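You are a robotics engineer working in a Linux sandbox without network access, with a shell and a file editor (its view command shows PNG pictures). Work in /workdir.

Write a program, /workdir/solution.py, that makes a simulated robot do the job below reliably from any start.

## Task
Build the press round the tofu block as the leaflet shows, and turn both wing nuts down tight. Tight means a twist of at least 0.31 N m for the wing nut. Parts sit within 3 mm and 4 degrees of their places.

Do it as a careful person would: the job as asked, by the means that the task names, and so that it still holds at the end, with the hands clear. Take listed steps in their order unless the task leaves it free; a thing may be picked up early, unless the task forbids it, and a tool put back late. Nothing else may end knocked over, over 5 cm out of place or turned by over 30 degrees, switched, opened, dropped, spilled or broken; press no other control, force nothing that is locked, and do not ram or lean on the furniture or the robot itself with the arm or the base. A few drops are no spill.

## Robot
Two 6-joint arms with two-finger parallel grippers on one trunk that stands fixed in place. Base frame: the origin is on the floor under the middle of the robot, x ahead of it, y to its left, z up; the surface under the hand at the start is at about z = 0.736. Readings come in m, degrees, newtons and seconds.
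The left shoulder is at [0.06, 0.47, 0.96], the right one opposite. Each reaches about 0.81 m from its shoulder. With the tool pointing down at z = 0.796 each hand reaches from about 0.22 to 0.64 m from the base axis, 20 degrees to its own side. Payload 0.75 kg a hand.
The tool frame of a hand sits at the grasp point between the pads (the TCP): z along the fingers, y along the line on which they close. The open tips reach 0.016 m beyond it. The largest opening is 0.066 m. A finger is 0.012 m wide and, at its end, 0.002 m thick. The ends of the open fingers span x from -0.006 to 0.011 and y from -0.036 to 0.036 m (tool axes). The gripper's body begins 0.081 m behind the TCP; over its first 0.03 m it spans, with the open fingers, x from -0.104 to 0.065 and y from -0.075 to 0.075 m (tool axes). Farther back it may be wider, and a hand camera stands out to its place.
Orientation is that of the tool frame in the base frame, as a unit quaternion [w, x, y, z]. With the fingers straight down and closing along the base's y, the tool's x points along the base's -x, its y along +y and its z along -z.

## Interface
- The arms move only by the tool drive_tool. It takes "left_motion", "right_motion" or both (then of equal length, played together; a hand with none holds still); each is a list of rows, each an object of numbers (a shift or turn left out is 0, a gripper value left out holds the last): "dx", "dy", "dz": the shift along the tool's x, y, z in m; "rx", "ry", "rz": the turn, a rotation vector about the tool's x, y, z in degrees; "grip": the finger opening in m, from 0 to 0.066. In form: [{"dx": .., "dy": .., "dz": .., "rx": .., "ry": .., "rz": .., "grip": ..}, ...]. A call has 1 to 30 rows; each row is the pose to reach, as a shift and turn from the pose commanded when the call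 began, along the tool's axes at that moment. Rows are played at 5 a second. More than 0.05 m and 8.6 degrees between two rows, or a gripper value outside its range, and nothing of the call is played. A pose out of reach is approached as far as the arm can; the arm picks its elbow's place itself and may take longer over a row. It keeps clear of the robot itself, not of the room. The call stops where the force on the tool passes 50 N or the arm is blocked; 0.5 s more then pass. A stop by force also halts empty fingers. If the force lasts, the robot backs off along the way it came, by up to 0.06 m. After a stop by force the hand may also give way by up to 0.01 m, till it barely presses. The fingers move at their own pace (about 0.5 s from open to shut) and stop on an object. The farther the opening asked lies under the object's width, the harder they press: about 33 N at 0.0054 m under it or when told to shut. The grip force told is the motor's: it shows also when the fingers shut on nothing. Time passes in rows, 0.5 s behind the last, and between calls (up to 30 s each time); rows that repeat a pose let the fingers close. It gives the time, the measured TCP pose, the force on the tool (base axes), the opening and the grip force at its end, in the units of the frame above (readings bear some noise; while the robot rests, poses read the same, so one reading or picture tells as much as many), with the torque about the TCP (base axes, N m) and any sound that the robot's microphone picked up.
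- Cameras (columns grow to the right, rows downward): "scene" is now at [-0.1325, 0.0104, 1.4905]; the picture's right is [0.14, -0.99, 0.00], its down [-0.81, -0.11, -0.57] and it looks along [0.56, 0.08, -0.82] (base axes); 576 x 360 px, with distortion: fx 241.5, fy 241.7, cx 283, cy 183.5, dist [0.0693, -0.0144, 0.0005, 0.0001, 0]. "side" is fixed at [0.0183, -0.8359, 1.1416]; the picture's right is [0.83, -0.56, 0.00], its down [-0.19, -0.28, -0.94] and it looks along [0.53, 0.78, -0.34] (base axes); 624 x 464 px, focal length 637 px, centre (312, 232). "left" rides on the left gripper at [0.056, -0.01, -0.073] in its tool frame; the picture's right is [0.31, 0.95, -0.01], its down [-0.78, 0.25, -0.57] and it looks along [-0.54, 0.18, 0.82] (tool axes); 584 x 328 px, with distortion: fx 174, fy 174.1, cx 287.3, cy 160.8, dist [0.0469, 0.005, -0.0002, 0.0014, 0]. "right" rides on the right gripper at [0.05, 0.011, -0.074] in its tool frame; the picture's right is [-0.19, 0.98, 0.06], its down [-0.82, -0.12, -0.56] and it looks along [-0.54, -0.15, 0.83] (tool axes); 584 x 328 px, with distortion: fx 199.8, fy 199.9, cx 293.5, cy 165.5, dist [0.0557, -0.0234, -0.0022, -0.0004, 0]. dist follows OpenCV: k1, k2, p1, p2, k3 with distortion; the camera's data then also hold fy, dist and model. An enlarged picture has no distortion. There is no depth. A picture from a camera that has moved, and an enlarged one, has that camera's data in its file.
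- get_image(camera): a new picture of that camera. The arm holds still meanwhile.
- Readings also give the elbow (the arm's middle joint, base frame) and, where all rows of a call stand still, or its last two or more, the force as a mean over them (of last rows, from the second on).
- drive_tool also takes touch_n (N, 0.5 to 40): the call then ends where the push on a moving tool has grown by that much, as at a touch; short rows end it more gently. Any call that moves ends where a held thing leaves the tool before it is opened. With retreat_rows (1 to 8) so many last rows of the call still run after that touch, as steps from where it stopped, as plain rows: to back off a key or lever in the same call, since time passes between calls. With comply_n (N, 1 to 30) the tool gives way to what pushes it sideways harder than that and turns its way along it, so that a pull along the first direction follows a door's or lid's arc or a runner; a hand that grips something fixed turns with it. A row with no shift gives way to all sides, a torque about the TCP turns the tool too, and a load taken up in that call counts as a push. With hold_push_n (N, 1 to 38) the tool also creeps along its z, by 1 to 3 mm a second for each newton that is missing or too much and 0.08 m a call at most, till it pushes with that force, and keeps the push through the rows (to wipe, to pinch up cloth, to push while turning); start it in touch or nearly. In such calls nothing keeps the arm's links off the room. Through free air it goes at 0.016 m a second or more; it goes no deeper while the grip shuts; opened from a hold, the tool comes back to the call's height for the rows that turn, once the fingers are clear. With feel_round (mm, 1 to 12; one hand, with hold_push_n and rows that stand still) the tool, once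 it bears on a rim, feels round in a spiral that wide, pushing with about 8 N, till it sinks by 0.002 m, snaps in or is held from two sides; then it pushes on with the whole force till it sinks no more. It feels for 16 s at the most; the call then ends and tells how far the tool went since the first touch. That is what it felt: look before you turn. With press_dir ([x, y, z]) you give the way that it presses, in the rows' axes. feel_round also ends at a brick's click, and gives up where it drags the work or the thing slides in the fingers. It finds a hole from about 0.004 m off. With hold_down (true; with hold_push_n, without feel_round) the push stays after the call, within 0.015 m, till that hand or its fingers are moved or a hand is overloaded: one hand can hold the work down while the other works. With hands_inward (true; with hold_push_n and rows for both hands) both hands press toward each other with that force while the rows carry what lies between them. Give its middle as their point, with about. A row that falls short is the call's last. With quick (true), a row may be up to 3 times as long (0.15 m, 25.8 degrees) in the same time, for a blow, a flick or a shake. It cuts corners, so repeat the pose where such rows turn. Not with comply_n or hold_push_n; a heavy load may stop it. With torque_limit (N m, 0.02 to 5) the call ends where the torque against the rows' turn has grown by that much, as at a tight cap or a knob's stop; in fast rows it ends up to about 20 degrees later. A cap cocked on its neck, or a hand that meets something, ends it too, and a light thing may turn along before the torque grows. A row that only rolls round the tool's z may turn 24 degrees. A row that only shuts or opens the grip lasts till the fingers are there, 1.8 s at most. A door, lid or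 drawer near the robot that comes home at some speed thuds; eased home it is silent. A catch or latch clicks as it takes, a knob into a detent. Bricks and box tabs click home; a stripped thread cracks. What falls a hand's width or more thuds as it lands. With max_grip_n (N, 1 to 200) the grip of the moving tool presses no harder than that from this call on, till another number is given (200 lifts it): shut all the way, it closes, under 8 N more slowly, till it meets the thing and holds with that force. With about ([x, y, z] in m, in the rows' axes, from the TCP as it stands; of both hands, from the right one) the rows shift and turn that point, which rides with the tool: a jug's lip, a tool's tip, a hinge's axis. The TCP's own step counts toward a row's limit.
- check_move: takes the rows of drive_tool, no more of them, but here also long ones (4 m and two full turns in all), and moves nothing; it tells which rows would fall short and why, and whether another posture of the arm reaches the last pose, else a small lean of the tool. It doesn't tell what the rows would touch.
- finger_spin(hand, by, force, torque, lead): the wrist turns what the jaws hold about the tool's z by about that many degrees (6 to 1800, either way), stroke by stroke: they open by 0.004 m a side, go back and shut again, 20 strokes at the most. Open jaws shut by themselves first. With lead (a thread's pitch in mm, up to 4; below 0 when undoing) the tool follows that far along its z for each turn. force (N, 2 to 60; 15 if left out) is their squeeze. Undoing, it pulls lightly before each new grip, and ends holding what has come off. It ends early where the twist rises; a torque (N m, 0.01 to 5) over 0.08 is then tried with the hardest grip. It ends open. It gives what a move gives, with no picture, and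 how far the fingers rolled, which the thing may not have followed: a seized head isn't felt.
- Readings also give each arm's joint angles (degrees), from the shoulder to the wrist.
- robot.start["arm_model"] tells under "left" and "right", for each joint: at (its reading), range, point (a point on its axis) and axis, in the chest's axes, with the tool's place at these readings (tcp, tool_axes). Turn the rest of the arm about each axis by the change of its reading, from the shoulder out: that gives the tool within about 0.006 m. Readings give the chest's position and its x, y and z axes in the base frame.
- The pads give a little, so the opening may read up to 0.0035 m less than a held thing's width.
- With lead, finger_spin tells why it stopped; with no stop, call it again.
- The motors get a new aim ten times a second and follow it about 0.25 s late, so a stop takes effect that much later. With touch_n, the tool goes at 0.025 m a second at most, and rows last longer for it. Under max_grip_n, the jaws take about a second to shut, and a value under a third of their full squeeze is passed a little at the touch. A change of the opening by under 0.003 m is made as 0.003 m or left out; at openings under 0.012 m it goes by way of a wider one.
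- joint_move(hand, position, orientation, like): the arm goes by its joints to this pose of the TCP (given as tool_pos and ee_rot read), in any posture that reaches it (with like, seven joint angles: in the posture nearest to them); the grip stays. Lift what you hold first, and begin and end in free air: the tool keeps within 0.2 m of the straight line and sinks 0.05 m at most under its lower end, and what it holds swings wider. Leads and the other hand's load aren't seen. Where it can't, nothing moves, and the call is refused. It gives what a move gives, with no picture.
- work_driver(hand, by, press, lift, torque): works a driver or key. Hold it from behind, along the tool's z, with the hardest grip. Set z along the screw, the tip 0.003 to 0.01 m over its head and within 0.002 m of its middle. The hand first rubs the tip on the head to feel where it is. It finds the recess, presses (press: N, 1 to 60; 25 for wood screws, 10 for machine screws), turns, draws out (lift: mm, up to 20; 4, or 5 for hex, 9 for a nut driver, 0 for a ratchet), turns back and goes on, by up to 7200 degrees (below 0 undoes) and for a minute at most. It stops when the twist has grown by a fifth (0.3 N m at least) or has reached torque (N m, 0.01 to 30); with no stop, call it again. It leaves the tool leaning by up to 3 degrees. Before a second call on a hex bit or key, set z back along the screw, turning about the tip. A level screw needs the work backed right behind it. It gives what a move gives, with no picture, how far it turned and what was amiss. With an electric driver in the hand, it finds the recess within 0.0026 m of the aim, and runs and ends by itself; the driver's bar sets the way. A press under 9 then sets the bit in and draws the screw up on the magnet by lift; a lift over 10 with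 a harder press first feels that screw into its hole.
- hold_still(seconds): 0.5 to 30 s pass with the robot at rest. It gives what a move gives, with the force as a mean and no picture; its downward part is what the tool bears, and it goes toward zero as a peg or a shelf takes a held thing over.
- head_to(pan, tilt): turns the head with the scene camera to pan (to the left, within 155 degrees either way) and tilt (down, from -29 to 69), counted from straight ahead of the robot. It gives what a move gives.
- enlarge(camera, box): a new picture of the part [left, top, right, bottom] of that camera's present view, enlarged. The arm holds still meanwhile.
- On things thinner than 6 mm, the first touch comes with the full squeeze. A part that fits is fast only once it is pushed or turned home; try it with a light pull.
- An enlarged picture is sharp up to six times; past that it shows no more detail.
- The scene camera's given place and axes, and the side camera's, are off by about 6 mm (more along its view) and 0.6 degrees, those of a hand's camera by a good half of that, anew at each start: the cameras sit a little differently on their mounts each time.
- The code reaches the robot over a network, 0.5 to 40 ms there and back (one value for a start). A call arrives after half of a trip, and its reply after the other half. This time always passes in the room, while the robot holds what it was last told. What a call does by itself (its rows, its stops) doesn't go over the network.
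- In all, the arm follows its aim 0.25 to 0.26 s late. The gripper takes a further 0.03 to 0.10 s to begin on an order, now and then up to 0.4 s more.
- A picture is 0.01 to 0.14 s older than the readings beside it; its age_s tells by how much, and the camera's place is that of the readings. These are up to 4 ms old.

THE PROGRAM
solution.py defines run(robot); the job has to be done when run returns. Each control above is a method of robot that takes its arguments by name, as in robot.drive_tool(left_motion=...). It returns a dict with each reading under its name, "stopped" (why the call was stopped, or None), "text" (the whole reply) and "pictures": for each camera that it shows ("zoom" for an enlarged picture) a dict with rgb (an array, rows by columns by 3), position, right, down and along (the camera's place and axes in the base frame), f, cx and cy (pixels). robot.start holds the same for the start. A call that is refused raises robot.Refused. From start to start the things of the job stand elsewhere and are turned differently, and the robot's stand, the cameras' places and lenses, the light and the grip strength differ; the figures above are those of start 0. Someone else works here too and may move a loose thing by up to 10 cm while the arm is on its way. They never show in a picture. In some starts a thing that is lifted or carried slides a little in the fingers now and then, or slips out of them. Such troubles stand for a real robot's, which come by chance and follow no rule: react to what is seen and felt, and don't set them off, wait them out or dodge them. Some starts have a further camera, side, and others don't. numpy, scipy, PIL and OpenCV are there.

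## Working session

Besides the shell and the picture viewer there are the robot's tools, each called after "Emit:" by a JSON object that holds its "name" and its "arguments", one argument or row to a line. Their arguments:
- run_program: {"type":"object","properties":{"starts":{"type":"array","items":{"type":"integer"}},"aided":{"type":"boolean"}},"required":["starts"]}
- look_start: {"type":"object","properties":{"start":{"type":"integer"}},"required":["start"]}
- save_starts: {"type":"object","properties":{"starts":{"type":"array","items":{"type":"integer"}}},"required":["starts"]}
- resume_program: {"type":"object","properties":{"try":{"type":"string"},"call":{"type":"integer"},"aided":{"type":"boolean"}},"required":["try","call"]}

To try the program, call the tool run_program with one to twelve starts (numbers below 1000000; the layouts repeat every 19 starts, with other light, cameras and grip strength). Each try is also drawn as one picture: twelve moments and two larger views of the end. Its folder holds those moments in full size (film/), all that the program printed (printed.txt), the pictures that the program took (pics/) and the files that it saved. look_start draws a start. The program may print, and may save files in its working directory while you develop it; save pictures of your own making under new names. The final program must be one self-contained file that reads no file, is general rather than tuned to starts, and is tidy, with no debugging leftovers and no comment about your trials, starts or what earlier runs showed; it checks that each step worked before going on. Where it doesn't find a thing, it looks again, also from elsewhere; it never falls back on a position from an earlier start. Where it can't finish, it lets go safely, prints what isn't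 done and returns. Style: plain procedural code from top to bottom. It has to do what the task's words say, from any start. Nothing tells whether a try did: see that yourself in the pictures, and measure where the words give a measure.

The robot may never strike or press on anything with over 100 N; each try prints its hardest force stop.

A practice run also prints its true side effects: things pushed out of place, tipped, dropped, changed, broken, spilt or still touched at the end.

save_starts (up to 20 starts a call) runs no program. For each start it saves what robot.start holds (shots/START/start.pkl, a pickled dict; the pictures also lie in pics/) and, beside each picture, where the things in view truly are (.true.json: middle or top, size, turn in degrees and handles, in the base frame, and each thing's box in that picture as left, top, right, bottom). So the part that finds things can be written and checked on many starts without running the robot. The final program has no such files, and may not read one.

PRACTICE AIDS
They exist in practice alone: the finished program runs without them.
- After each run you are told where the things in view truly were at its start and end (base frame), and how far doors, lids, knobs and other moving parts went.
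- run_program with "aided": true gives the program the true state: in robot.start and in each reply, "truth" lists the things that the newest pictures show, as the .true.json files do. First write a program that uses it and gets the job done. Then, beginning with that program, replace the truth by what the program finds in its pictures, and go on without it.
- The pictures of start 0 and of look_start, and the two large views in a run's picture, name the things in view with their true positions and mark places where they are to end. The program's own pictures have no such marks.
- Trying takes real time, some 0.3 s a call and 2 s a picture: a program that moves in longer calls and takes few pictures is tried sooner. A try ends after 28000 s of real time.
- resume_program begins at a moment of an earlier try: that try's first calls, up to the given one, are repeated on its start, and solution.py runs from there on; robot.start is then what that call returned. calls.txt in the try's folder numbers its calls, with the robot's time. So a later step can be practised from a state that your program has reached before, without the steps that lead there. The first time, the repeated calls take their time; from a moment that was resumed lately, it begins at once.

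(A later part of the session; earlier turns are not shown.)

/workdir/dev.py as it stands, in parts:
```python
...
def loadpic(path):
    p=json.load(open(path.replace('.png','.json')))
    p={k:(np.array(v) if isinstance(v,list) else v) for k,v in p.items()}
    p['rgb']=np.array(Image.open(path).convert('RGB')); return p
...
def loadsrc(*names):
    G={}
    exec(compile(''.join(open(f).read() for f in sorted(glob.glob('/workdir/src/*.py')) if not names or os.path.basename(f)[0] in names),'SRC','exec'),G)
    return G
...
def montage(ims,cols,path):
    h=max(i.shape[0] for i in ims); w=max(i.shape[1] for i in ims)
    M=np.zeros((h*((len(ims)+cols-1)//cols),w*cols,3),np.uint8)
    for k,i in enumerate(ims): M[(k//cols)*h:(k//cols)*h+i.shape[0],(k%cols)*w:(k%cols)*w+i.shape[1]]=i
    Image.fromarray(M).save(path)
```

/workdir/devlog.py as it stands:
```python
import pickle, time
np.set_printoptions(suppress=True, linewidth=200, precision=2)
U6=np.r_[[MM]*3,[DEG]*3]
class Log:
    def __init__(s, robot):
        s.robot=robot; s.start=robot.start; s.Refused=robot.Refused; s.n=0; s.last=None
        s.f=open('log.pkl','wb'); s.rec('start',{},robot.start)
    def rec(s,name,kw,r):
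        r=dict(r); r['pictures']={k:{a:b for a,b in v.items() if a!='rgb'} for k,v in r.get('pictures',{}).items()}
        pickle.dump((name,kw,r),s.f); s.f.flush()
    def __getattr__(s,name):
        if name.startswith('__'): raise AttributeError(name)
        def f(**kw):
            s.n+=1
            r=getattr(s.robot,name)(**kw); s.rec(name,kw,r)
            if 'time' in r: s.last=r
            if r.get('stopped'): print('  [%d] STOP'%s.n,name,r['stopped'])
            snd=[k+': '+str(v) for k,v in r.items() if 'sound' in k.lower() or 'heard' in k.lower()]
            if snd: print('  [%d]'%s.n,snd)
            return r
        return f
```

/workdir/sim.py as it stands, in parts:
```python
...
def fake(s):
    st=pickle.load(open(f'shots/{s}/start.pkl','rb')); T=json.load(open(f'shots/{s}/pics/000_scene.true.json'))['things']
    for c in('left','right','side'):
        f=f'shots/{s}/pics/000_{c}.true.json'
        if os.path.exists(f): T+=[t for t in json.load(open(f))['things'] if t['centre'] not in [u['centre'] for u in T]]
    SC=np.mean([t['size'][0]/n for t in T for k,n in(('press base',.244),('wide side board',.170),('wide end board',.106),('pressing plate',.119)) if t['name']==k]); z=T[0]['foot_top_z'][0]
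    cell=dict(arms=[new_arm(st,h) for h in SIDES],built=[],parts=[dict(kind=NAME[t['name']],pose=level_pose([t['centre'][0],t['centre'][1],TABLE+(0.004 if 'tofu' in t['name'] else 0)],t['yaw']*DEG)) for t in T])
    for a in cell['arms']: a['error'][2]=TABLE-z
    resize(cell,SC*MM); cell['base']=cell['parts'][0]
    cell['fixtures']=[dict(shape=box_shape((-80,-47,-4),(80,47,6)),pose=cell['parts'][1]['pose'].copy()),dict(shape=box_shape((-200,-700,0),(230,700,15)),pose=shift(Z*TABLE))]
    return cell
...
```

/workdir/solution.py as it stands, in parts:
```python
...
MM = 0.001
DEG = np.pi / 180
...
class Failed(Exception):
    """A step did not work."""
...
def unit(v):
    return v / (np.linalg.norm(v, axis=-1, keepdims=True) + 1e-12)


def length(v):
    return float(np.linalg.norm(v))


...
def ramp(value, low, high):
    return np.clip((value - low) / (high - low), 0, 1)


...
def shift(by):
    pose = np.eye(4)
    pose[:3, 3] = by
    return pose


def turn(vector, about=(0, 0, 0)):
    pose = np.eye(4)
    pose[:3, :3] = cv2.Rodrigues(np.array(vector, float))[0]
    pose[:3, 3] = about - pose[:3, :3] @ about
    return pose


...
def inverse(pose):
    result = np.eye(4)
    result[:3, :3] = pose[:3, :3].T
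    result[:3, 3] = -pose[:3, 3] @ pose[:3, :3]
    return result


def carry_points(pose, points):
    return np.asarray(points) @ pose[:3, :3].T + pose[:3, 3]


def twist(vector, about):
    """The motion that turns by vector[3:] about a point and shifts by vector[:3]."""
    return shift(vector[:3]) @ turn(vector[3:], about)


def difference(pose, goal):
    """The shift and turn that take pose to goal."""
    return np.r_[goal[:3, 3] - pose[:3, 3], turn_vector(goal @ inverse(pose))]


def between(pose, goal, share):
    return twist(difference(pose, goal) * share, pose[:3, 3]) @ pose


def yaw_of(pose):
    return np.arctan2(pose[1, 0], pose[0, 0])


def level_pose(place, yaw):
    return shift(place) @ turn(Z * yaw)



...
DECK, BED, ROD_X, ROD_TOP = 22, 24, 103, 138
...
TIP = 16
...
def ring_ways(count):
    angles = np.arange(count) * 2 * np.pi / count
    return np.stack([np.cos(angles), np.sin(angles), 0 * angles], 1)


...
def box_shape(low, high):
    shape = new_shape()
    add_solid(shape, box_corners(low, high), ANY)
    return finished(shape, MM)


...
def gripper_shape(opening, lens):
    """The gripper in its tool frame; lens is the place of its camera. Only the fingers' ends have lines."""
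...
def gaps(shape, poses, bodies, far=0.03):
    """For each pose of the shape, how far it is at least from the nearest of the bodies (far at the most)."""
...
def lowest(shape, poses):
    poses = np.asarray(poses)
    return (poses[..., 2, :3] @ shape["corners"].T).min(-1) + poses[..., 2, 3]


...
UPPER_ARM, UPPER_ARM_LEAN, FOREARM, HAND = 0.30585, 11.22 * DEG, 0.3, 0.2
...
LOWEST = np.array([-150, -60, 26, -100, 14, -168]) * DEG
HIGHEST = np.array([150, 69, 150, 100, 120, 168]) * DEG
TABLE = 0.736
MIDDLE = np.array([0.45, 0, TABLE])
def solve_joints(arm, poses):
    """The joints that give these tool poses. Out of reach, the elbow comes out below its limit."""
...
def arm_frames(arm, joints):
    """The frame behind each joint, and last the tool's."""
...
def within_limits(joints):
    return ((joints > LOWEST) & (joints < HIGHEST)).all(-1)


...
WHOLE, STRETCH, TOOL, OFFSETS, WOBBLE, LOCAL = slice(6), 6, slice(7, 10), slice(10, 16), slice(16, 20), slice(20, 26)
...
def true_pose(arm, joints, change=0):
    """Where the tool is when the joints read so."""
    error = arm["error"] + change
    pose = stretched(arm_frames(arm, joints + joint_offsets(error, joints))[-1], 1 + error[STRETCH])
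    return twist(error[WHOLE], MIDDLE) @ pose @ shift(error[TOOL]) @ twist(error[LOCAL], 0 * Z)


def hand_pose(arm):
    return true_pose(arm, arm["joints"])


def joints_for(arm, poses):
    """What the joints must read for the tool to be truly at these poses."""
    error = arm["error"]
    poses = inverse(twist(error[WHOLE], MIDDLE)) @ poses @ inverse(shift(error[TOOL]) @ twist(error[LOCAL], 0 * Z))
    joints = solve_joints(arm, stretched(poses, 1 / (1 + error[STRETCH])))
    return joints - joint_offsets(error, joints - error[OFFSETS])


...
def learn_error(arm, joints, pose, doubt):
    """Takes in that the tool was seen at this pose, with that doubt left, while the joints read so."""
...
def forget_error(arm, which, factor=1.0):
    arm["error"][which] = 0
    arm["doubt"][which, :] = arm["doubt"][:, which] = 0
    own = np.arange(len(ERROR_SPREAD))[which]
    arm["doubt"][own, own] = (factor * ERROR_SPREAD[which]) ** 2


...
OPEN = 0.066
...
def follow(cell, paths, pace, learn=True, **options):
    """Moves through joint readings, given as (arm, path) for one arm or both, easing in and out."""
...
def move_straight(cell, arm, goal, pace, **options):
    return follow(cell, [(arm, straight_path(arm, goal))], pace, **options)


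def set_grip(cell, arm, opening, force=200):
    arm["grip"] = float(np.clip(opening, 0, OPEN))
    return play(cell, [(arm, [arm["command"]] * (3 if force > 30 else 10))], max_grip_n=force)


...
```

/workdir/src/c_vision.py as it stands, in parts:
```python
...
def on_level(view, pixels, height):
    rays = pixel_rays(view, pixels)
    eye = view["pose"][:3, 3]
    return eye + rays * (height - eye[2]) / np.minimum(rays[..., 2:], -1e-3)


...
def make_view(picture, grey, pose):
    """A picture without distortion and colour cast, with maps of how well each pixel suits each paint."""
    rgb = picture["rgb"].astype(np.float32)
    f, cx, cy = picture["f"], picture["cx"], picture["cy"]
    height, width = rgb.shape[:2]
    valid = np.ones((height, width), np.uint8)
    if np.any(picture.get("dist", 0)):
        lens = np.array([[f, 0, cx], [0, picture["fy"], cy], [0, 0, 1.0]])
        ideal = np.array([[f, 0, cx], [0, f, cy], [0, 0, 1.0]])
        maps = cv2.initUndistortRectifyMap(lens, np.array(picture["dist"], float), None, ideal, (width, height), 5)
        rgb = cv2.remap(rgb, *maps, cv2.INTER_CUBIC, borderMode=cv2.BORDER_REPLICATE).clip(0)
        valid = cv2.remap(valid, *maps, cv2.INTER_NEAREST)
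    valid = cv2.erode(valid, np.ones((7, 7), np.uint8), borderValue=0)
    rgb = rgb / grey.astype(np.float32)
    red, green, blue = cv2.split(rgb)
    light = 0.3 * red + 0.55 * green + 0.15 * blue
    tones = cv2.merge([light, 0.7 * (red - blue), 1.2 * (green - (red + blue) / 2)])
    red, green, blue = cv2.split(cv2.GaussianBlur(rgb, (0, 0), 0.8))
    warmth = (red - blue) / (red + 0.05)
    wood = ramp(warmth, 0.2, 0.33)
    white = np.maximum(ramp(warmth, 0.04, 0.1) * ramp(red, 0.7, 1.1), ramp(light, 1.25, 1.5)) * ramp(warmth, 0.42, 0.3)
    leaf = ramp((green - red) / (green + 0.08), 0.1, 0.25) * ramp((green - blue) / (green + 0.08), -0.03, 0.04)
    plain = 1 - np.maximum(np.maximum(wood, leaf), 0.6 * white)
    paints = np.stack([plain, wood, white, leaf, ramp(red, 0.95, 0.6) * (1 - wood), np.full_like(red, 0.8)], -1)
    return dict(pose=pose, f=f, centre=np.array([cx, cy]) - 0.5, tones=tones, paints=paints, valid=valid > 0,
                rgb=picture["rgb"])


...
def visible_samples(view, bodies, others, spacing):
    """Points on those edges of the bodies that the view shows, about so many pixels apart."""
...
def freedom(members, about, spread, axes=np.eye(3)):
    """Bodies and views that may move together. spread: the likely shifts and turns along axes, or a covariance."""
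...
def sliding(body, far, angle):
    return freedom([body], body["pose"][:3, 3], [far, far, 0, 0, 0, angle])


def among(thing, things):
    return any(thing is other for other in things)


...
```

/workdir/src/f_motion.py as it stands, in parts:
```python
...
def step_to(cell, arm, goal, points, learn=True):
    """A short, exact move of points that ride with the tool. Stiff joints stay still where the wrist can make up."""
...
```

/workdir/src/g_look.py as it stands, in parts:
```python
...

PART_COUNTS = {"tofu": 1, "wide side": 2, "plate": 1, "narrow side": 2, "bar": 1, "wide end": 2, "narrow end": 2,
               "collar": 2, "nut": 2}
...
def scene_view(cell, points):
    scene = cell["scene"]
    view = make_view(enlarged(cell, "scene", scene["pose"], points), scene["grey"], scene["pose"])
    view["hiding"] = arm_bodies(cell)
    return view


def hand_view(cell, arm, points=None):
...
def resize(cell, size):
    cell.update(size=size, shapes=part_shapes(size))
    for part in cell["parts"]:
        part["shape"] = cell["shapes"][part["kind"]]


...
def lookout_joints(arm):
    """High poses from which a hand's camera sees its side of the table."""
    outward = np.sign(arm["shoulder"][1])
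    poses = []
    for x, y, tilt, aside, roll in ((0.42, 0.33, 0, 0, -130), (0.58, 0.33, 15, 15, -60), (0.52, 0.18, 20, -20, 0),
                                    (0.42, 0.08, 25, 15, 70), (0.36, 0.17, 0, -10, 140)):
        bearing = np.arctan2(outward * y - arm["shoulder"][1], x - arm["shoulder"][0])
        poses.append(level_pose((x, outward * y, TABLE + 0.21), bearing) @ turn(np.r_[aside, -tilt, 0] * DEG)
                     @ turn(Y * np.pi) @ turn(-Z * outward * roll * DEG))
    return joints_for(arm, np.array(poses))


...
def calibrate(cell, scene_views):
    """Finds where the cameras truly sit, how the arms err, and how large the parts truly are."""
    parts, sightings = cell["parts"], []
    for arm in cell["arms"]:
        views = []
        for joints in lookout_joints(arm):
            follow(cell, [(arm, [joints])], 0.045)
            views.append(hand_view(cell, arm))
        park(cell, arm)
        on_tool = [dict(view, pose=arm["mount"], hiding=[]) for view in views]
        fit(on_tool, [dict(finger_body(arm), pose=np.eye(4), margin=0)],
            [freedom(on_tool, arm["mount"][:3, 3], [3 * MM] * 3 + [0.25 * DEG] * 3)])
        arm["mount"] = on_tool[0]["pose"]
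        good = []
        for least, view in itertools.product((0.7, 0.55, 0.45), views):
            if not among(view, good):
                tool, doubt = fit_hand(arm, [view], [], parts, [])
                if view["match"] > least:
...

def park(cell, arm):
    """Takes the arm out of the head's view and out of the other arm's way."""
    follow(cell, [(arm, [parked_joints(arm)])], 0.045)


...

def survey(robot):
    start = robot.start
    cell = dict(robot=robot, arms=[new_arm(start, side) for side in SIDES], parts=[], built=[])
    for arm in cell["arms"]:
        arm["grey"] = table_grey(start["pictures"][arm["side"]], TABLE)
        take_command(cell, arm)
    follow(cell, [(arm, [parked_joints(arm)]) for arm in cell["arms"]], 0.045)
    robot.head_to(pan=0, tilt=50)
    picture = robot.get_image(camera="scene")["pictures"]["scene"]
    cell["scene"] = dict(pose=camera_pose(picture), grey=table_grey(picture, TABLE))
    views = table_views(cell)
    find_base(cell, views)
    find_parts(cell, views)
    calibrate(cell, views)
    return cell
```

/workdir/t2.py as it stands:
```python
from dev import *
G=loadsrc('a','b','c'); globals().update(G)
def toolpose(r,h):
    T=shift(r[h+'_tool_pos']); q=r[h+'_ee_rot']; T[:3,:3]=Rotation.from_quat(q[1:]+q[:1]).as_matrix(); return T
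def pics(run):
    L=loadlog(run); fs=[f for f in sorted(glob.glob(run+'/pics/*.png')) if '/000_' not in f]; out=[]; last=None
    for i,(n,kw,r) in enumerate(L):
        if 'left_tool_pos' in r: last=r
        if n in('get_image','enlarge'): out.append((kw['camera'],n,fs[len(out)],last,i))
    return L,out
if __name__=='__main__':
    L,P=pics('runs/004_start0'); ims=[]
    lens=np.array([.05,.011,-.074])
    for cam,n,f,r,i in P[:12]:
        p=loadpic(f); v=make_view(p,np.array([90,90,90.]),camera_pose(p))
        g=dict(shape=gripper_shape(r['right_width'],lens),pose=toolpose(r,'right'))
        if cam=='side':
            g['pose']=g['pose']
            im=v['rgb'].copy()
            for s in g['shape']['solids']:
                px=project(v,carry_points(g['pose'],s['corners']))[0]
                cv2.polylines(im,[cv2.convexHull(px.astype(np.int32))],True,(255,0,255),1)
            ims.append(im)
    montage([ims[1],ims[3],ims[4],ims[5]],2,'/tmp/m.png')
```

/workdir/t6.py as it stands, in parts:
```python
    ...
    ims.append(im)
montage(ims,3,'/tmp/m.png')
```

```bash
cd /workdir && cat > src/h_plan.py <<'E'
# ---------------------------------------------------------------- choosing grips and ways

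HOVER = 0.035
# Ways to pinch a part, in mm: turn of the closing line, width, places along the part, heights of the fingertips, top.
PINCHES = {"tofu": [(0, 50, (0, 10, 20, 32, 44), (12, 18, 24), 38)],
           "narrow side": [(0, 12, (0, 20, 40, 52), (7, 11), 20)],
           "wide end": [(0, 12, (0, 10, 20, 47), (26, 32), 40)],
           "wide side": [(0, 12, (0, 20, 40, 52), (25, 30), 40)],
           "narrow end": [(0, 12, (0, 10, 20, 47), (7, 11), 20)],
           "plate": [(0, 24, (0, 14, 27), (17, 22, 25), 33)],
           "bar": [(0, 28, (0, 20, 45, 80, 108), (5, 9, 12), 18)],
           "collar": [(spin, 20, (0,), (4, 6), 10) for spin in range(0, 180, 15)],
           "nut": [(0, 16, (0,), (4, 6), 10), (0, 4, (16,), (11,), 20), (90, 42, (0,), (11,), 20)]}
TILTS, LEANS = (0, 12, 24, 34, 42, 48), (0, 7, 15, 22, 29, 36)
SAFE_OFFSET = {"tofu": 12, "plate": 25, "nut": 8}


def both_signs(values):
    return sorted({sign * value for value in values for sign in (-1, 1)})


def pinch_pose(tips, spin, tilt, lean, flip):
    return (shift(tips) @ turn(Z * spin * DEG) @ turn(Y * (180 + tilt) * DEG) @ turn(X * lean * DEG)
            @ turn(Z * flip * DEG) @ shift(-np.r_[2.7, 0, TIP] * MM))


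def grips_on(cell, kind):
    """Poses of the tool in a part's frame, the widths that they close on, their costs, and if they hold it squarely."""
    rows, safe = [], SAFE_OFFSET.get(kind, 45)
    for spin, width, places, heights, top in PINCHES[kind]:
        leans = LEANS[:2] if spin or kind == "collar" else LEANS
        for place, height, tilt, lean, flip in itertools.product(both_signs(places), heights, both_signs(TILTS),
                                                                 both_signs(leans), (0, 180)):
            depth = top - height - width / 2 * abs(np.tan(lean * DEG)) * np.cos(tilt * DEG) + 5 * abs(np.sin(tilt * DEG))
            cost = (0.6 * (tilt / 45) ** 2 + (lean / 10) ** 2 + min(abs(place) / safe, 2) * abs(place) / safe
                    + 0.05 * (height - heights[0]) + 6 * ramp(depth, 6, 1) ** 2)
            if depth > 1:
                rows.append((pinch_pose(np.r_[place, 0, height] * cell["size"], spin, tilt, lean, flip),
                             width * cell["size"] / np.cos(lean * DEG), cost, abs(lean) < 10 and abs(place) < 1.2 * safe))
    return dict(zip(("pose", "width", "cost", "square"), (np.array(column) for column in zip(*rows))))


def subset(grips, which):
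    return {name: values[which] for name, values in grips.items()}


def obstacles(cell, *but):
    return [body for body in cell["parts"] + cell["fixtures"] if not among(body, but)]


def reach_costs(arm, poses):
    joints = joints_for(arm, poses)
    costs = (ramp(joints[..., 2], 55 * DEG, 26 * DEG) ** 2 + ramp(joints[..., 4], 35 * DEG, 14 * DEG) ** 2
             + ramp(abs(joints[..., 5]), 150 * DEG, 168 * DEG) + 0.5 * ramp(joints[..., 1], 66 * DEG, 69 * DEG))
    return np.where(within_limits(joints), costs, np.inf)


def hand_costs(arm, poses, openings, bodies, wanted, hover=HOVER):
    """How hard it is for the arm to come down to these poses with the wanted room round its hand; inf if it can't."""
    costs = np.maximum(reach_costs(arm, poses), reach_costs(arm, shift(Z * hover) @ poses))
    openings = np.broadcast_to(np.minimum(openings, OPEN), costs.shape)
    for opening in np.unique(openings[np.isfinite(costs)]):
        own = np.flatnonzero((openings == opening) & np.isfinite(costs))
        shape = gripper_shape(opening, arm["mount"][:3, 3])
        room = np.minimum(gaps(shape, poses[own], bodies, wanted), 3 * (lowest(shape, poses[own]) - TABLE))
        costs[own] += np.where(room > 0, 4 * ramp(room, wanted, 0) ** 2, np.inf)
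    return costs


def pick_options(cell, arm, part, pose, grips):
    """The grips by which the arm can take the part at that pose, each with its opening, the best first."""
    bodies = obstacles(cell, part) + [dict(part, pose=pose)]
    openings = np.minimum(grips["width"] + np.c_[[26, 16, 8]] * MM, OPEN).clip(0.016)
    costs = np.array([hand_costs(arm, pose @ grips["pose"], opening, bodies, 8 * MM) for opening in openings])
    grips = dict(grips, cost=grips["cost"] + costs.min(0), opening=np.choose(costs.argmin(0), openings))
    return subset(grips, np.argsort(grips["cost"])[:np.isfinite(grips["cost"]).sum()])


def place_costs(cell, arm, part, aims, grips):
    """For each aim (a pose for the part, how far above it must start, a cost) and grip, how hard it is to get there."""
    return np.array([cost + hand_costs(arm, pose @ grips["pose"], grips["width"] + 4 * MM, obstacles(cell, part), 5 * MM,
                                       hover) for pose, hover, cost in aims])


def placing_grips(cell, arm, part, aims, grips):
    grips = subset(grips, grips["square"])
    grips["cost"] = grips["cost"] + place_costs(cell, arm, part, aims, grips).min(0)
    return subset(grips, np.argsort(grips["cost"])[:np.isfinite(grips["cost"]).sum()])


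def free_spots(cell, part, keep_clear=()):
    """Poses at which a part can be set down for a while. The tofu goes only onto its bed."""
    yaws = [turn(Z * yaw * DEG) for yaw in range(0, 360, 15)]
    if part["kind"] == "tofu":
        return cell["base"]["pose"] @ shift(Z * BED * cell["size"]) @ np.array(yaws)
    places = np.mgrid[0.28:0.66:0.025, -0.55:0.56:0.025, 0:1].reshape(3, -1).T + Z * TABLE
    spots = np.array([shift(place) @ yaw for place in places if length(place - part["pose"][:3, 3]) < 0.3 for yaw in yaws])
    spots = spots[(spots[:, 0, :3] @ part["shape"]["corners"].T).max(1) + spots[:, 0, 3] < 0.68]
    return spots[gaps(part["shape"], spots, obstacles(cell, part) + list(keep_clear)) > 0.02]


def staging_plan(cell, part, grips, spots, onward):
    """The best way to move the part to one of the spots, given what each would cost from there on."""
    best = dict(cost=np.inf)
    distances = np.linalg.norm(spots[:, :3, 3] - part["pose"][:3, 3], axis=1)
    costs = onward + 3 * distances + 0.3 * (1 - spots[:, :3, 0] @ part["pose"][:3, 0])
    good = np.argsort(costs)[:600]
    for arm in cell["arms"]:
        options = pick_options(cell, arm, part, part["pose"], grips)
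        for number in range(min(len(options["cost"]), 30)):
            grip = subset(options, number)
            totals = grip["cost"] + costs[good] + reach_costs(arm, spots[good] @ grip["pose"])
            few = good[np.argsort(totals)[:12]]
            if totals.min() < best["cost"]:
                totals = grip["cost"] + costs[few] + hand_costs(arm, spots[few] @ grip["pose"], grip["opening"],
                                                                obstacles(cell, part), 8 * MM)
                if totals.min() < best["cost"]:
                    best = dict(cost=totals.min(), arm=arm, grip=grip, spot=spots[few[totals.argmin()]])
    return best


def plan_transfer(cell, part, aims):
    """How to take the part: straight to one of its aims, or first to a spot where it can be gripped better."""
    grips, spots = grips_on(cell, part["kind"]), free_spots(cell, part)
    plans, onward = [], np.full(len(spots), np.inf)
    for arm in cell["arms"]:
        placing = placing_grips(cell, arm, part, aims, grips)
        if len(placing["cost"]):
            options = pick_options(cell, arm, part, part["pose"], placing)
            if len(options["cost"]):
                plans.append(dict(cost=options["cost"][0], arm=arm, grip=subset(options, 0), spot=None))
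            for pose, cost in zip(placing["pose"][:12], placing["cost"]):
                onward = np.minimum(onward, cost + reach_costs(arm, spots @ pose))
    if min([plan["cost"] for plan in plans], default=np.inf) > onward.min() + 1.5:
        plans.append(staging_plan(cell, part, grips, spots, onward + 1))
    best = min(plans, key=lambda plan: plan["cost"], default=dict(cost=np.inf))
    if not np.isfinite(best["cost"]):
        raise Failed(f"no hand can take the {part['kind']} where it is")
    return best


def raised(arm, joints, level):
    """The joints with the tool lifted to that height over the table, drawn in where the reach needs it."""
    pose = shift(Z * max(0, TABLE + level - true_pose(arm, joints)[2, 3])) @ arm_frames(arm, joints)[-1]
    wrist = carry_points(pose, -HAND * Z) - arm["shoulder"]
    excess = max(0, length(wrist[:2]) - np.sqrt(0.601 ** 2 - wrist[2] ** 2))
    return np.clip(solve_joints(arm, shift(-unit(wrist * [1, 1, 0]) * excess) @ pose), LOWEST, HIGHEST)


def clear_path(cell, arm, goal):
    """The lowest way to these joints on which the hand and its load keep clear of everything."""
    hand = gripper_shape(max(arm["opening"], arm["grip"]), arm["mount"][:3, 3])
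    loads = [(hand, np.eye(4))] + ([(arm["held"]["shape"], arm["hold"])] if arm["held"] else [])
    bodies = obstacles(cell, arm["held"])
    for level in np.arange(0.03, 0.31, 0.03):
        path = [raised(arm, arm["joints"], level), raised(arm, goal, level), goal]
        poses = np.array([true_pose(arm, joints) for joints in np.linspace(path[0], path[1], 30)])
        if all(min(gaps(shape, poses @ hold, bodies).min(), lowest(shape, poses @ hold).min() - TABLE) > 0.014
               for shape, hold in loads):
            break
    return path


def travel(cell, arm, goal):
    stopped = follow(cell, [(arm, clear_path(cell, arm, goal))], 0.02 if arm["held"] else 0.03)
    forget_error(arm, LOCAL)
    return stopped


def parked_joints(arm):
    return solve_joints(arm, shift((0.26, 0.62 * np.sign(arm["shoulder"][1]), TABLE + 0.28)) @ turn(Y * np.pi))


def park(cell, *but):
    """Takes the arms out of the head's view and out of each other's way."""
    for arm in cell["arms"]:
        if not among(arm, but) and length(arm["joints"] - parked_joints(arm)) > 10 * DEG:
            travel(cell, arm, parked_joints(arm))


E
python - <<'E'
s=open('/workdir/src/g_look.py').read()
a=s.index('def park(cell, arm)'); b=s.index('def survey')
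s=s[:a]+s[b:]
s=s.replace("        park(cell, arm)\n","        park(cell)\n")
s=s.replace("parts=[], built=[])","parts=[], built=[], fixtures=[])")
s=s.replace('''    calibrate(cell, views)
    return cell
''','''    calibrate(cell, views)
    robot_frame = twist(np.mean([arm["error"][WHOLE] for arm in cell["arms"]], 0), MIDDLE)
    cell["front"] = carry_points(robot_frame, (0.225, 0, TABLE)) * [1, 1, 0] + Z * TABLE
    cell["fixtures"] = [dict(shape=box_shape((-400, -700, 0), (5, 700, 15)), pose=shift(cell["front"]))]
    cell["fixtures"] += [dict(shape=box_shape((-80, -47, -4), (80, 47, 5)), pose=part["pose"])
                         for part in cell["parts"] if part["kind"] == "tofu"]
    return cell


def centre_of(body):
    return carry_points(body["pose"], Z * body["shape"]["top"] / 2)


def look(cell, arm, target, spread, axes=np.eye(3), about=None):
    """Fits the hand, the target and the parts round it to new pictures. Tells whether the target was there.

    spread is how far the target may have shifted and turned, along these axes and about that point.
    """
    middle, base = centre_of(target), cell["base"]
    radius = max(target["shape"]["span"] + 0.03, 0.06)
    frame = middle + ring_ways(8) * radius
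    own = [hand_view(cell, arm)] + ([hand_view(cell, arm, middle + ring_ways(8) * 0.045)] if radius < 0.07 else [])
    scene = scene_view(cell, np.r_[frame + Z * 0.02, frame - Z * 0.06])
    near = [part for part in cell["parts"] if length(centre_of(part) - middle) < 0.15 + part["shape"]["span"]]
    before = [part["pose"] for part in cell["parts"]]
    freedoms = [sliding(part, 0.5 * MM, 0.4 * DEG) for part in near if not among(part, [target, base])]
    press = spread if target is base else [1.5 * MM, 1.5 * MM, 0, 0, 0, 0.6 * DEG]
    freedoms.append(freedom([base] + cell["built"], base["pose"][:3, 3], press))
    if target is not base:
        freedoms.append(freedom([target], middle if about is None else about, spread, axes))
    tool, doubt = fit_hand(arm, own, [scene], near, freedoms, [part for part in cell["parts"] if not among(part, near)])
    found = target["match"] > 0.65 and target["seen"] > 12
    for part, pose in zip(cell["parts"], before):
        if not found or (part["match"] < 0.6 and not among(part, [base] + cell["built"])):
            part["pose"] = pose
    if found:
        learn_error(arm, arm["joints"], tool, doubt)
    return found
''')
open('/workdir/src/g_look.py','w').write(s)
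E
cat > src/i_steps.py <<'E'
# ---------------------------------------------------------------- taking a part and setting it down

def grip_force(part):
    return 5 if part["kind"] == "tofu" else 200


def look_at_load(cell, arm):
    """Sees how the load sits in the fingers now."""
    part = arm["held"]
    for factor in (1, 3):
        tool = hand_pose(arm)
        part["pose"] = tool @ arm["hold"]
        spread = factor * np.r_[2 * MM, 1 * MM, 2 * MM, 5 * DEG, 5 * DEG, 3 * DEG]
        if look(cell, arm, part, spread, tool[:3, :3], carry_points(tool, Z * 0.012)):
            arm["hold"] = inverse(hand_pose(arm)) @ part["pose"]
            return
    raise Failed(f"the {part['kind']} is not seen in the fingers")


def pick(cell, arm, part, grip):
    park(cell, arm)
    arm["grip"] = grip["opening"]
    planned = part["pose"]
    travel(cell, arm, joints_for(arm, shift(Z * HOVER) @ planned @ grip["pose"]))
    if not look(cell, arm, part, [3 * MM, 3 * MM, 0, 0, 0, 3 * DEG]):
        raise Failed(f"the {part['kind']} is not where it was")
    if part["kind"] == "collar":
        part["pose"] = shift(part["pose"][:3, 3] - planned[:3, 3]) @ planned
    goal = part["pose"] @ grip["pose"]
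    tips = [Z * TIP * MM]
    step_to(cell, arm, shift(Z * 0.025) @ goal, tips)
    step_to(cell, arm, shift(Z * 0.006) @ goal, tips)
    step_to(cell, arm, goal, tips, learn=False)
    miss = difference(hand_pose(arm), goal)
    print('   pick miss', miss / U6)
    if length(miss[:3]) > 4 * MM:
        raise Failed(f"the fingers did not get round the {part['kind']}")
    set_grip(cell, arm, 0, grip_force(part))
    print('   opening', arm["opening"] / MM, 'of', grip["width"] / MM)
    if arm["opening"] < 0.8 * grip["width"] - 4 * MM:
        raise Failed(f"the fingers missed the {part['kind']}")
    arm.update(held=part, hold=inverse(hand_pose(arm)) @ part["pose"])
    move_straight(cell, arm, shift(Z * HOVER) @ goal, 8 * MM)
    forget_error(arm, LOCAL, 3)
    look_at_load(cell, arm)


def let_go(cell, arm, opening, hover):
    part = arm["held"]
    part["pose"] = hand_pose(arm) @ arm["hold"]
    arm["held"] = None
    set_grip(cell, arm, opening)
    move_straight(cell, arm, shift(Z * hover) @ hand_pose(arm), 6 * MM)
    forget_error(arm, LOCAL, 3)


def set_down(cell, arm, spot, opening):
    """Sets the load down for a while, lying in the fingers as it does."""
    part = arm["held"]
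    travel(cell, arm, joints_for(arm, shift(Z * HOVER) @ spot @ inverse(arm["hold"])))


# ---------------------------------------------------------------- bringing the base within reach

def rod_grip(cell, arm, poses):
    """The best grip low on the nearer rod for taking the base through these poses, and its cost."""
    base = cell["base"]
    end = np.sign(base["pose"][:3, 0] @ Y * arm["shoulder"][1])
    grips = np.array([pinch_pose(np.r_[end * ROD_X, 0, 45] * cell["size"], spin, tilt, 0, flip) @ shift(Z * 8 * MM)
                      for spin in range(0, 360, 10) for tilt in (25, 35, 45, 52) for flip in (0, 180)])
    costs = sum(hand_costs(arm, pose @ grips, 0.036, obstacles(cell, base) + [dict(base, pose=pose)], 0.012)
                for pose in poses)
    return grips[costs.argmin()], costs.min()


def base_track(cell, goal):
    return np.array([between(cell["base"]["pose"], goal, share) for share in np.linspace(0, 1, 9)])


def best_stand(cell):
    """Where both arms reach over the base best, with the fewest parts in the way there."""
    base, options = cell["base"], []
    yaw = np.sign(yaw_of(base["pose"])) * 90 * DEG
    for y in np.arange(-0.07, 0.011, 0.005):
        track = base_track(cell, level_pose(cell["front"] + (68 * cell["size"] + 0.02, y, 0), yaw))
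        blockers = [part for part in cell["parts"][1:] if gaps(base["shape"], track[1:], [part]).min() < 8 * MM]
        options.append((len(blockers) + 30 * abs(y + 0.035), track, blockers))
    return min(options, key=lambda option: option[0])[1:]


def pull_base(cell):
    base = cell["base"]
    track, blockers = best_stand(cell)
    print('blockers', [b['kind'] for b in blockers], track[-1][:3, 3])
    grips = []
    for arm in cell["arms"]:
        grip, cost = rod_grip(cell, arm, track[::2])
        if not np.isfinite(cost):
            raise Failed("the rods can't be reached")
        grips.append(grip)
        arm["grip"] = 0.036
        travel(cell, arm, joints_for(arm, shift(Z * HOVER) @ base["pose"] @ grip))
        if not look(cell, arm, base, [3 * MM, 3 * MM, 0, 0, 0, 2 * DEG]):
            raise Failed("the base is not where it was")
        move_straight(cell, arm, base["pose"] @ grip, 8 * MM)
        set_grip(cell, arm, 0, 15)
    follow(cell, [(arm, joints_for(arm, track[1:] @ grip)) for arm, grip in zip(cell["arms"], grips)], 6 * MM, False)
    for arm, grip in zip(cell["arms"], grips):
        print(difference(hand_pose(arm), track[-1] @ grip) / U6)
    base["pose"] = shift(np.mean([difference(track[-1] @ grip, hand_pose(arm))[:3] * [1, 1, 0]
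                                  for arm, grip in zip(cell["arms"], grips)], 0)) @ track[-1]
    for arm in cell["arms"]:
        set_grip(cell, arm, 0.036)
        move_straight(cell, arm, shift(Z * HOVER) @ hand_pose(arm), 8 * MM)
    if not look(cell, cell["arms"][1], base, [6 * MM, 6 * MM, 0, 0, 0, 3 * DEG]):
        raise Failed("the base did not follow")


E
cat >> devlog.py <<'E'
import zlib, base64
_fit_hand=fit_hand; ROB=[None]
def _overlay(view,bodies,others):
    im=cv2.resize(view['rgb'],None,fx=2,fy=2,interpolation=cv2.INTER_CUBIC)
    s=visible_samples(view,list(bodies),list(others)+view.get('hiding',[]),5)
    for p,c in zip(s['pixel'],s['crease']):
        q=((p+0.5)*2-0.5).round().astype(int)
        im[max(q[1],0):q[1]+2,max(q[0],0):q[0]+2]=(0,255,255) if c else (255,0,255)
    return im
def fit_hand(arm,own,other,bodies,freedoms,others=()):
    P=true_pose(arm,own[0]['joints']); r=_fit_hand(arm,own,other,bodies,freedoms,others)
    if freedoms:
        n=ROB[0].n; t=freedoms[-1]['members'][0]
        for i,v in enumerate(own+other): cv2.imwrite('look%03d_%d.jpg'%(n,i),_overlay(v,bodies,others)[...,::-1])
        print('  [%d] look'%n,t['kind'],'m %.2f/%d'%(t['match'],t['seen']),'views',np.array([v['match'] for v in own+other]),'hand',(difference(P,r[0])/U6).round(1),'moved',(freedoms[-1]['basis']@freedoms[-1]['amount']/U6).round(1))
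    return r
def save(cell):
    c={k:v for k,v in cell.items() if k not in('robot','shapes')}; sh=[p.pop('shape') for p in cell['parts']]
    open('cell%03d.pkl'%cell['robot'].n,'wb').write(pickle.dumps(c)); print('  checkpoint',cell['robot'].n)
    for p,s in zip(cell['parts'],sh): p['shape']=s
def begin(robot):
    robot=ROB[0]=Log(robot)
    if 'STATE' in globals():
        cell,pics=pickle.loads(zlib.decompress(base64.b64decode(STATE))); cell['robot']=robot; resize(cell,cell['size'])
        robot.start=dict(robot.start,pictures={k:dict(v,rgb=np.zeros(v['rgb'],np.uint8)) for k,v in pics.items()})
        return cell
    cell=survey(robot); save(cell); return cell
def gd(g):
    P=g['pose']; z=P[:3,2]; return 'at %s tilt %.0f lean %.0f w%.0f o%.0f'%((carry_points(P,[.0027,0,.016])/MM).round(),np.arctan2(z[0],-z[2])/DEG,np.arcsin(z[1])/DEG,g['width']/MM,g['opening']/MM)
E
sed -i 's/    rgb = rgb \/ grey.astype(np.float32)/    picture = dict(rgb=rgb.clip(0, 255).astype(np.uint8))\n&/' src/c_vision.py
cat > build.py <<'E'
# build.py [script.py|-] [run_dir call]  -> dev solution.py
import sys,glob,pickle,zlib,base64,json
from dev import loadpic
s=''.join(open(f).read() for f in sorted(glob.glob('/workdir/src/*.py')))+open('/workdir/devlog.py').read()
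if len(sys.argv)>2:
    run=sys.argv[2]; cell=pickle.load(open('%s/cell%03d.pkl'%(run,int(sys.argv[3])),'rb')); st=run.split('start')[1].split('_')[0].strip('/')
    first=sorted(glob.glob(f'/workdir/runs/*_start{st}/pics/000_left.png'))[0]
    pics={c:loadpic(first.replace('left',c)) for c in('left','right','scene')}
    for p in pics.values(): p['rgb']=p['rgb'].shape
    s+='STATE=%r\n'%base64.b64encode(zlib.compress(pickle.dumps((cell,pics))))
if sys.argv[1]!='-': s+=open(sys.argv[1]).read()
open('/workdir/solution.py','w').write(s); compile(s,'s','exec')
E
cat > /tmp/s.py <<'E'
def run(robot):
    cell=begin(robot)
    pull_base(cell); park(cell); save(cell)
    tofu=cell['parts'][1]; t0=time.time()
    seat=cell['base']['pose']@shift(Z*BED*cell['size'])
    plan=plan_transfer(cell,tofu,[(seat,HOVER,0),(seat@turn(Z*np.pi),HOVER,0)])
    print(time.time()-t0,plan['cost'],plan['arm']['side'],gd(plan['grip']),plan['spot'])
    pick(cell,plan['arm'],tofu,plan['grip']); save(cell)
E
python build.py /tmp/s.py
```

```text
(no output)
```

Emit:
{"name": "run_program", "arguments": {
  "starts": [4],
  "aided": true
}}

```text
start 4: the program crashed; ended at 162 s after 64 calls; force stops 0; side effects: tp tofu is still touched; picture: runs/012_start4/film.png
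truly, at the start (base frame, m): press base middle [0.491, -0.061, 0.813], turned -93.0 degrees; tofu block middle [0.642, -0.031, 0.765], turned 88.0 degrees; narrow side board middle [0.466, 0.24, 0.751], turned -112.0 degrees; narrow side board middle [0.513, 0.21, 0.751], turned -95.0 degrees; wide end board middle [0.564, -0.236, 0.761], turned 4.0 degrees; wide end board middle [0.568, -0.28, 0.761], turned 6.0 degrees; wide side board middle [0.568, 0.262, 0.761], turned -84.0 degrees; wide side board middle [0.631, 0.193, 0.761], turned -78.0 degrees; narrow end board middle [0.552, -0.323, 0.751], turned -2.0 degrees; narrow end board middle [0.489, -0.383, 0.751], turned -48.0 degrees; pressing plate middle [0.737, -0.262, 0.758], turned -89.0 degrees; cross bar middle [0.687, 0.246, 0.75], turned -89.0 degrees; press collar middle [0.643, 0.395, 0.745], turned -65.0 degrees; press collar middle [0.485, 0.42, 0.745], turned -80.0 degrees; wing nut middle [0.57, -0.411, 0.751], turned -38.0 degrees; wing nut middle [0.671, -0.285, 0.751], turned -39.0 degrees
truly, at the end (base frame, m): press base middle [0.319, -0.03, 0.813], turned -90.0 degrees; tofu block middle [0.645, -0.037, 0.779], turned 79.0 degrees; narrow side board middle [0.466, 0.24, 0.751], turned -112.0 degrees; narrow side board middle [0.513, 0.21, 0.751], turned -95.0 degrees; wide end board middle [0.564, -0.236, 0.761], turned 4.0 degrees; wide end board middle [0.568, -0.28, 0.761], turned 6.0 degrees; wide side board middle [0.568, 0.262, 0.761], turned -84.0 degrees; wide side board middle [0.631, 0.193, 0.761], turned -78.0 degrees; narrow end board middle [0.552, -0.323, 0.751], turned -2.0 degrees; narrow end board middle [0.489, -0.383, 0.751], turned -48.0 degrees; pressing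 plate middle [0.737, -0.262, 0.758], turned -89.0 degrees; cross bar middle [0.687, 0.246, 0.75], turned -89.0 degrees; press collar middle [0.643, 0.395, 0.745], turned -65.0 degrees; press collar middle [0.485, 0.42, 0.745], turned -80.0 degrees; wing nut middle [0.57, -0.411, 0.751], turned -38.0 degrees; wing nut middle [0.671, -0.285, 0.751], turned -39.0 degrees
  checkpoint 30
blockers [] [ 0.31 -0.03  0.74]
  [34] look base m 0.92/402 views [0.88 0.98] hand [ 0.5 -0.2 -0.1  0.   0.2  0.1] moved [-0.1  0.1  0.   0.   0.   0.1]
  [39] look base m 0.98/270 views [0.97 0.99] hand [ 0.6  0.  -0.1  0.  -0.1  0. ] moved [ 0.2 -1.   0.   0.   0.  -0.1]
[-3.04  0.62 -0.06  0.38  0.03  0.25]
[-1.39  1.68  2.53 -0.05 -0.22  0.51]
  [49] look base m 0.99/248 views [0.98 0.99] hand [-0.2  0.1 -0.3 -0.1 -0.1  0. ] moved [-1.7  1.2  0.   0.   0.  -0.3]
  checkpoint 51
1.9659912586212158 13.71939442926329 right at [-34.   0.  25.] tilt 48 lean -15 w55 o66 [[ 0.71 -0.7   0.    0.31]
 [ 0.7   0.71  0.   -0.03]
 [ 0.    0.    1.    0.76]
 [ 0.    0.    0.    1.  ]]
  [55] look tofu m 0.91/173 views [0.88 0.95] hand [ 0.1 -0.2  0.2 -0.1 -0.  -0. ] moved [-0.2  0.2  0.   0.   0.  -0.5]
   pick miss [ 0.74  1.08  2.18  0.21 -0.47  0.25]
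   opening 52.0 of 54.61436673672433
  [62] look tofu m 0.53/154 views [0.49 0.67] hand [-0.9 -0.  -0.7  0.   0.  -0. ] moved [  0.8   0.5  -1.3 -12.5   0.3  -7.8]
  [64] look tofu m 0.50/155 views [0.34 0.7 ] hand [-0.   0.1 -0.3 -0.   0.   0. ] moved [ -0.1   0.3  -1.7 -11.7   6.9  -6.1]
Traceback (most recent call last):
  File "solution.py", line 1483, in run
    pick(cell,plan['arm'],tofu,plan['grip']); save(cell)
    ~~~~^^^^^^^^^^^^^^^^^^^^^^^^^^^^^^^^^^^^
  File "solution.py", line 1352, in pick
    look_at_load(cell, arm)
    ~~~~~~~~~~~~^^^^^^^^^^^
  File "solution.py", line 1324, in look_at_load
    raise Failed(f"the {part['kind']} is not seen in the fingers")
<run_path>.Failed: the tofu is not seen in the fingers
```

```bash
cd /workdir && cat > m.py <<'E'
# m.py run cols scale names...
import sys,glob,cv2,numpy as np
run=glob.glob('/workdir/runs/%03d_*'%int(sys.argv[1]) if sys.argv[1].isdigit() else '/workdir/runs/'+sys.argv[1])[0]; cols=int(sys.argv[2]); W=int(sys.argv[3])
fs=[f for n in sys.argv[4:] for f in sorted(glob.glob(run+'/'+n))]; ims=[cv2.imread(f) for f in fs]
ims=[cv2.resize(i,(W,W*i.shape[0]//i.shape[1]),interpolation=cv2.INTER_AREA if i.shape[1]>W else cv2.INTER_CUBIC) for i in ims]; h=max(i.shape[0] for i in ims)
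M=np.zeros((h*((len(ims)+cols-1)//cols),W*cols,3),np.uint8)
for k,i in enumerate(ims):
    cv2.putText(i,fs[k].split('/')[-1][:-4],(3,12),0,.4,(0,255,255)); M[(k//cols)*h:(k//cols)*h+i.shape[0],(k%cols)*W:(k%cols+1)*W]=i
cv2.imwrite('/tmp/m.png',M)
E
python m.py 12 2 640 'look055*' 'look062*'; ls runs/012_start4/film
```

```text
00_0s.png
01_6s.png
02_42s.png
03_56s.png
04_73s.png
05_80s.png
06_101s.png
07_107s.png
08_120s.png
09_136s.png
10_150s.png
11_162s.png
```

View /tmp/m.png

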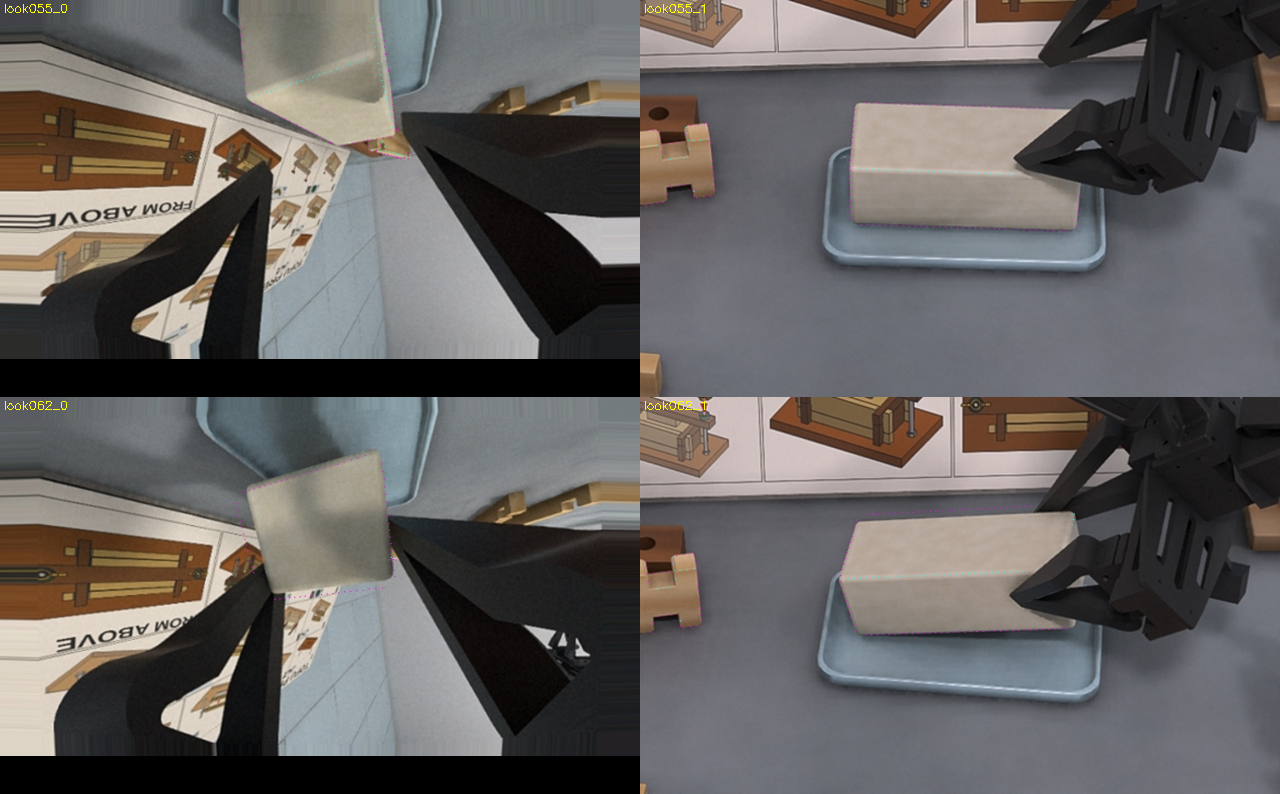

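```bash
cd /workdir; ls runs/012_start4/pics | grep png | tr '\n' ' '; python - <<'E'
from sim import *
run='runs/012_start4'
cell=pickle.load(open(run+'/cell051.pkl','rb')); resize(cell,cell['size']); tofu=cell['parts'][1]
p=loadpic(run+'/pics/055_zoom.png'); v=make_view(p,cell['scene']['grey'],cell['scene']['pose'])
k=576/640
for h in (0,.004,.008,.011):
    P=on_level(v,np.array([(183,240),(190,165),(465,240),(320,263),(320,270),(320,258),(205,146)])*k,TABLE+h)
    print(h,(carry_points(inverse(tofu['pose']),P)/cell['size'])[:,:2].round(1).tolist())
a=cv2.resize(p['rgb'][110:260,150:390],None,fx=3,fy=3,interpolation=cv2.INTER_CUBIC)
b=cv2.resize(loadpic(run+'/pics/061_right.png')['rgb'][0:150,170:410],None,fx=3,fy=3,interpolation=cv2.INTER_CUBIC)
ims=[a,b]
for s in(0,4):
    f=f'shots/{s}/pics/000_side'
    t=[t for t in json.load(open(f+'.true.json'))['things'] if 'tofu' in t['name']][0]['box']; cx,cy=(t[0]+t[2])//2,(t[1]+t[3])//2
    ims.append(cv2.resize(loadpic(f+'.png')['rgb'][cy-32:cy+43,cx-60:cx+60],None,fx=6,fy=6,interpolation=cv2.INTER_CUBIC))
montage(ims,2,'/tmp/m.png')
E
```

```text
000_left.png 000_right.png 000_scene.png 000_side.png 006_scene.png 007_zoom.png 008_zoom.png 009_zoom.png 012_left.png 014_left.png 017_left.png 019_left.png 022_left.png 026_right.png 028_right.png 031_right.png 033_right.png 036_right.png 041_left.png 042_zoom.png 048_right.png 049_zoom.png 061_right.png 062_zoom.png 069_right.png 070_zoom.png 077_right.png 078_zoom.png 079_right.png 080_zoom.png Traceback (most recent call last):
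  File "<stdin>", line 4, in <module>
  File "/workdir/dev.py", line 11, in loadpic
    p=json.load(open(path.replace('.png','.json')))
                ~~~~^^^^^^^^^^^^^^^^^^^^^^^^^^^^^^
FileNotFoundError: [Errno 2] No such file or directory: 'runs/012_start4/pics/055_zoom.json'
```

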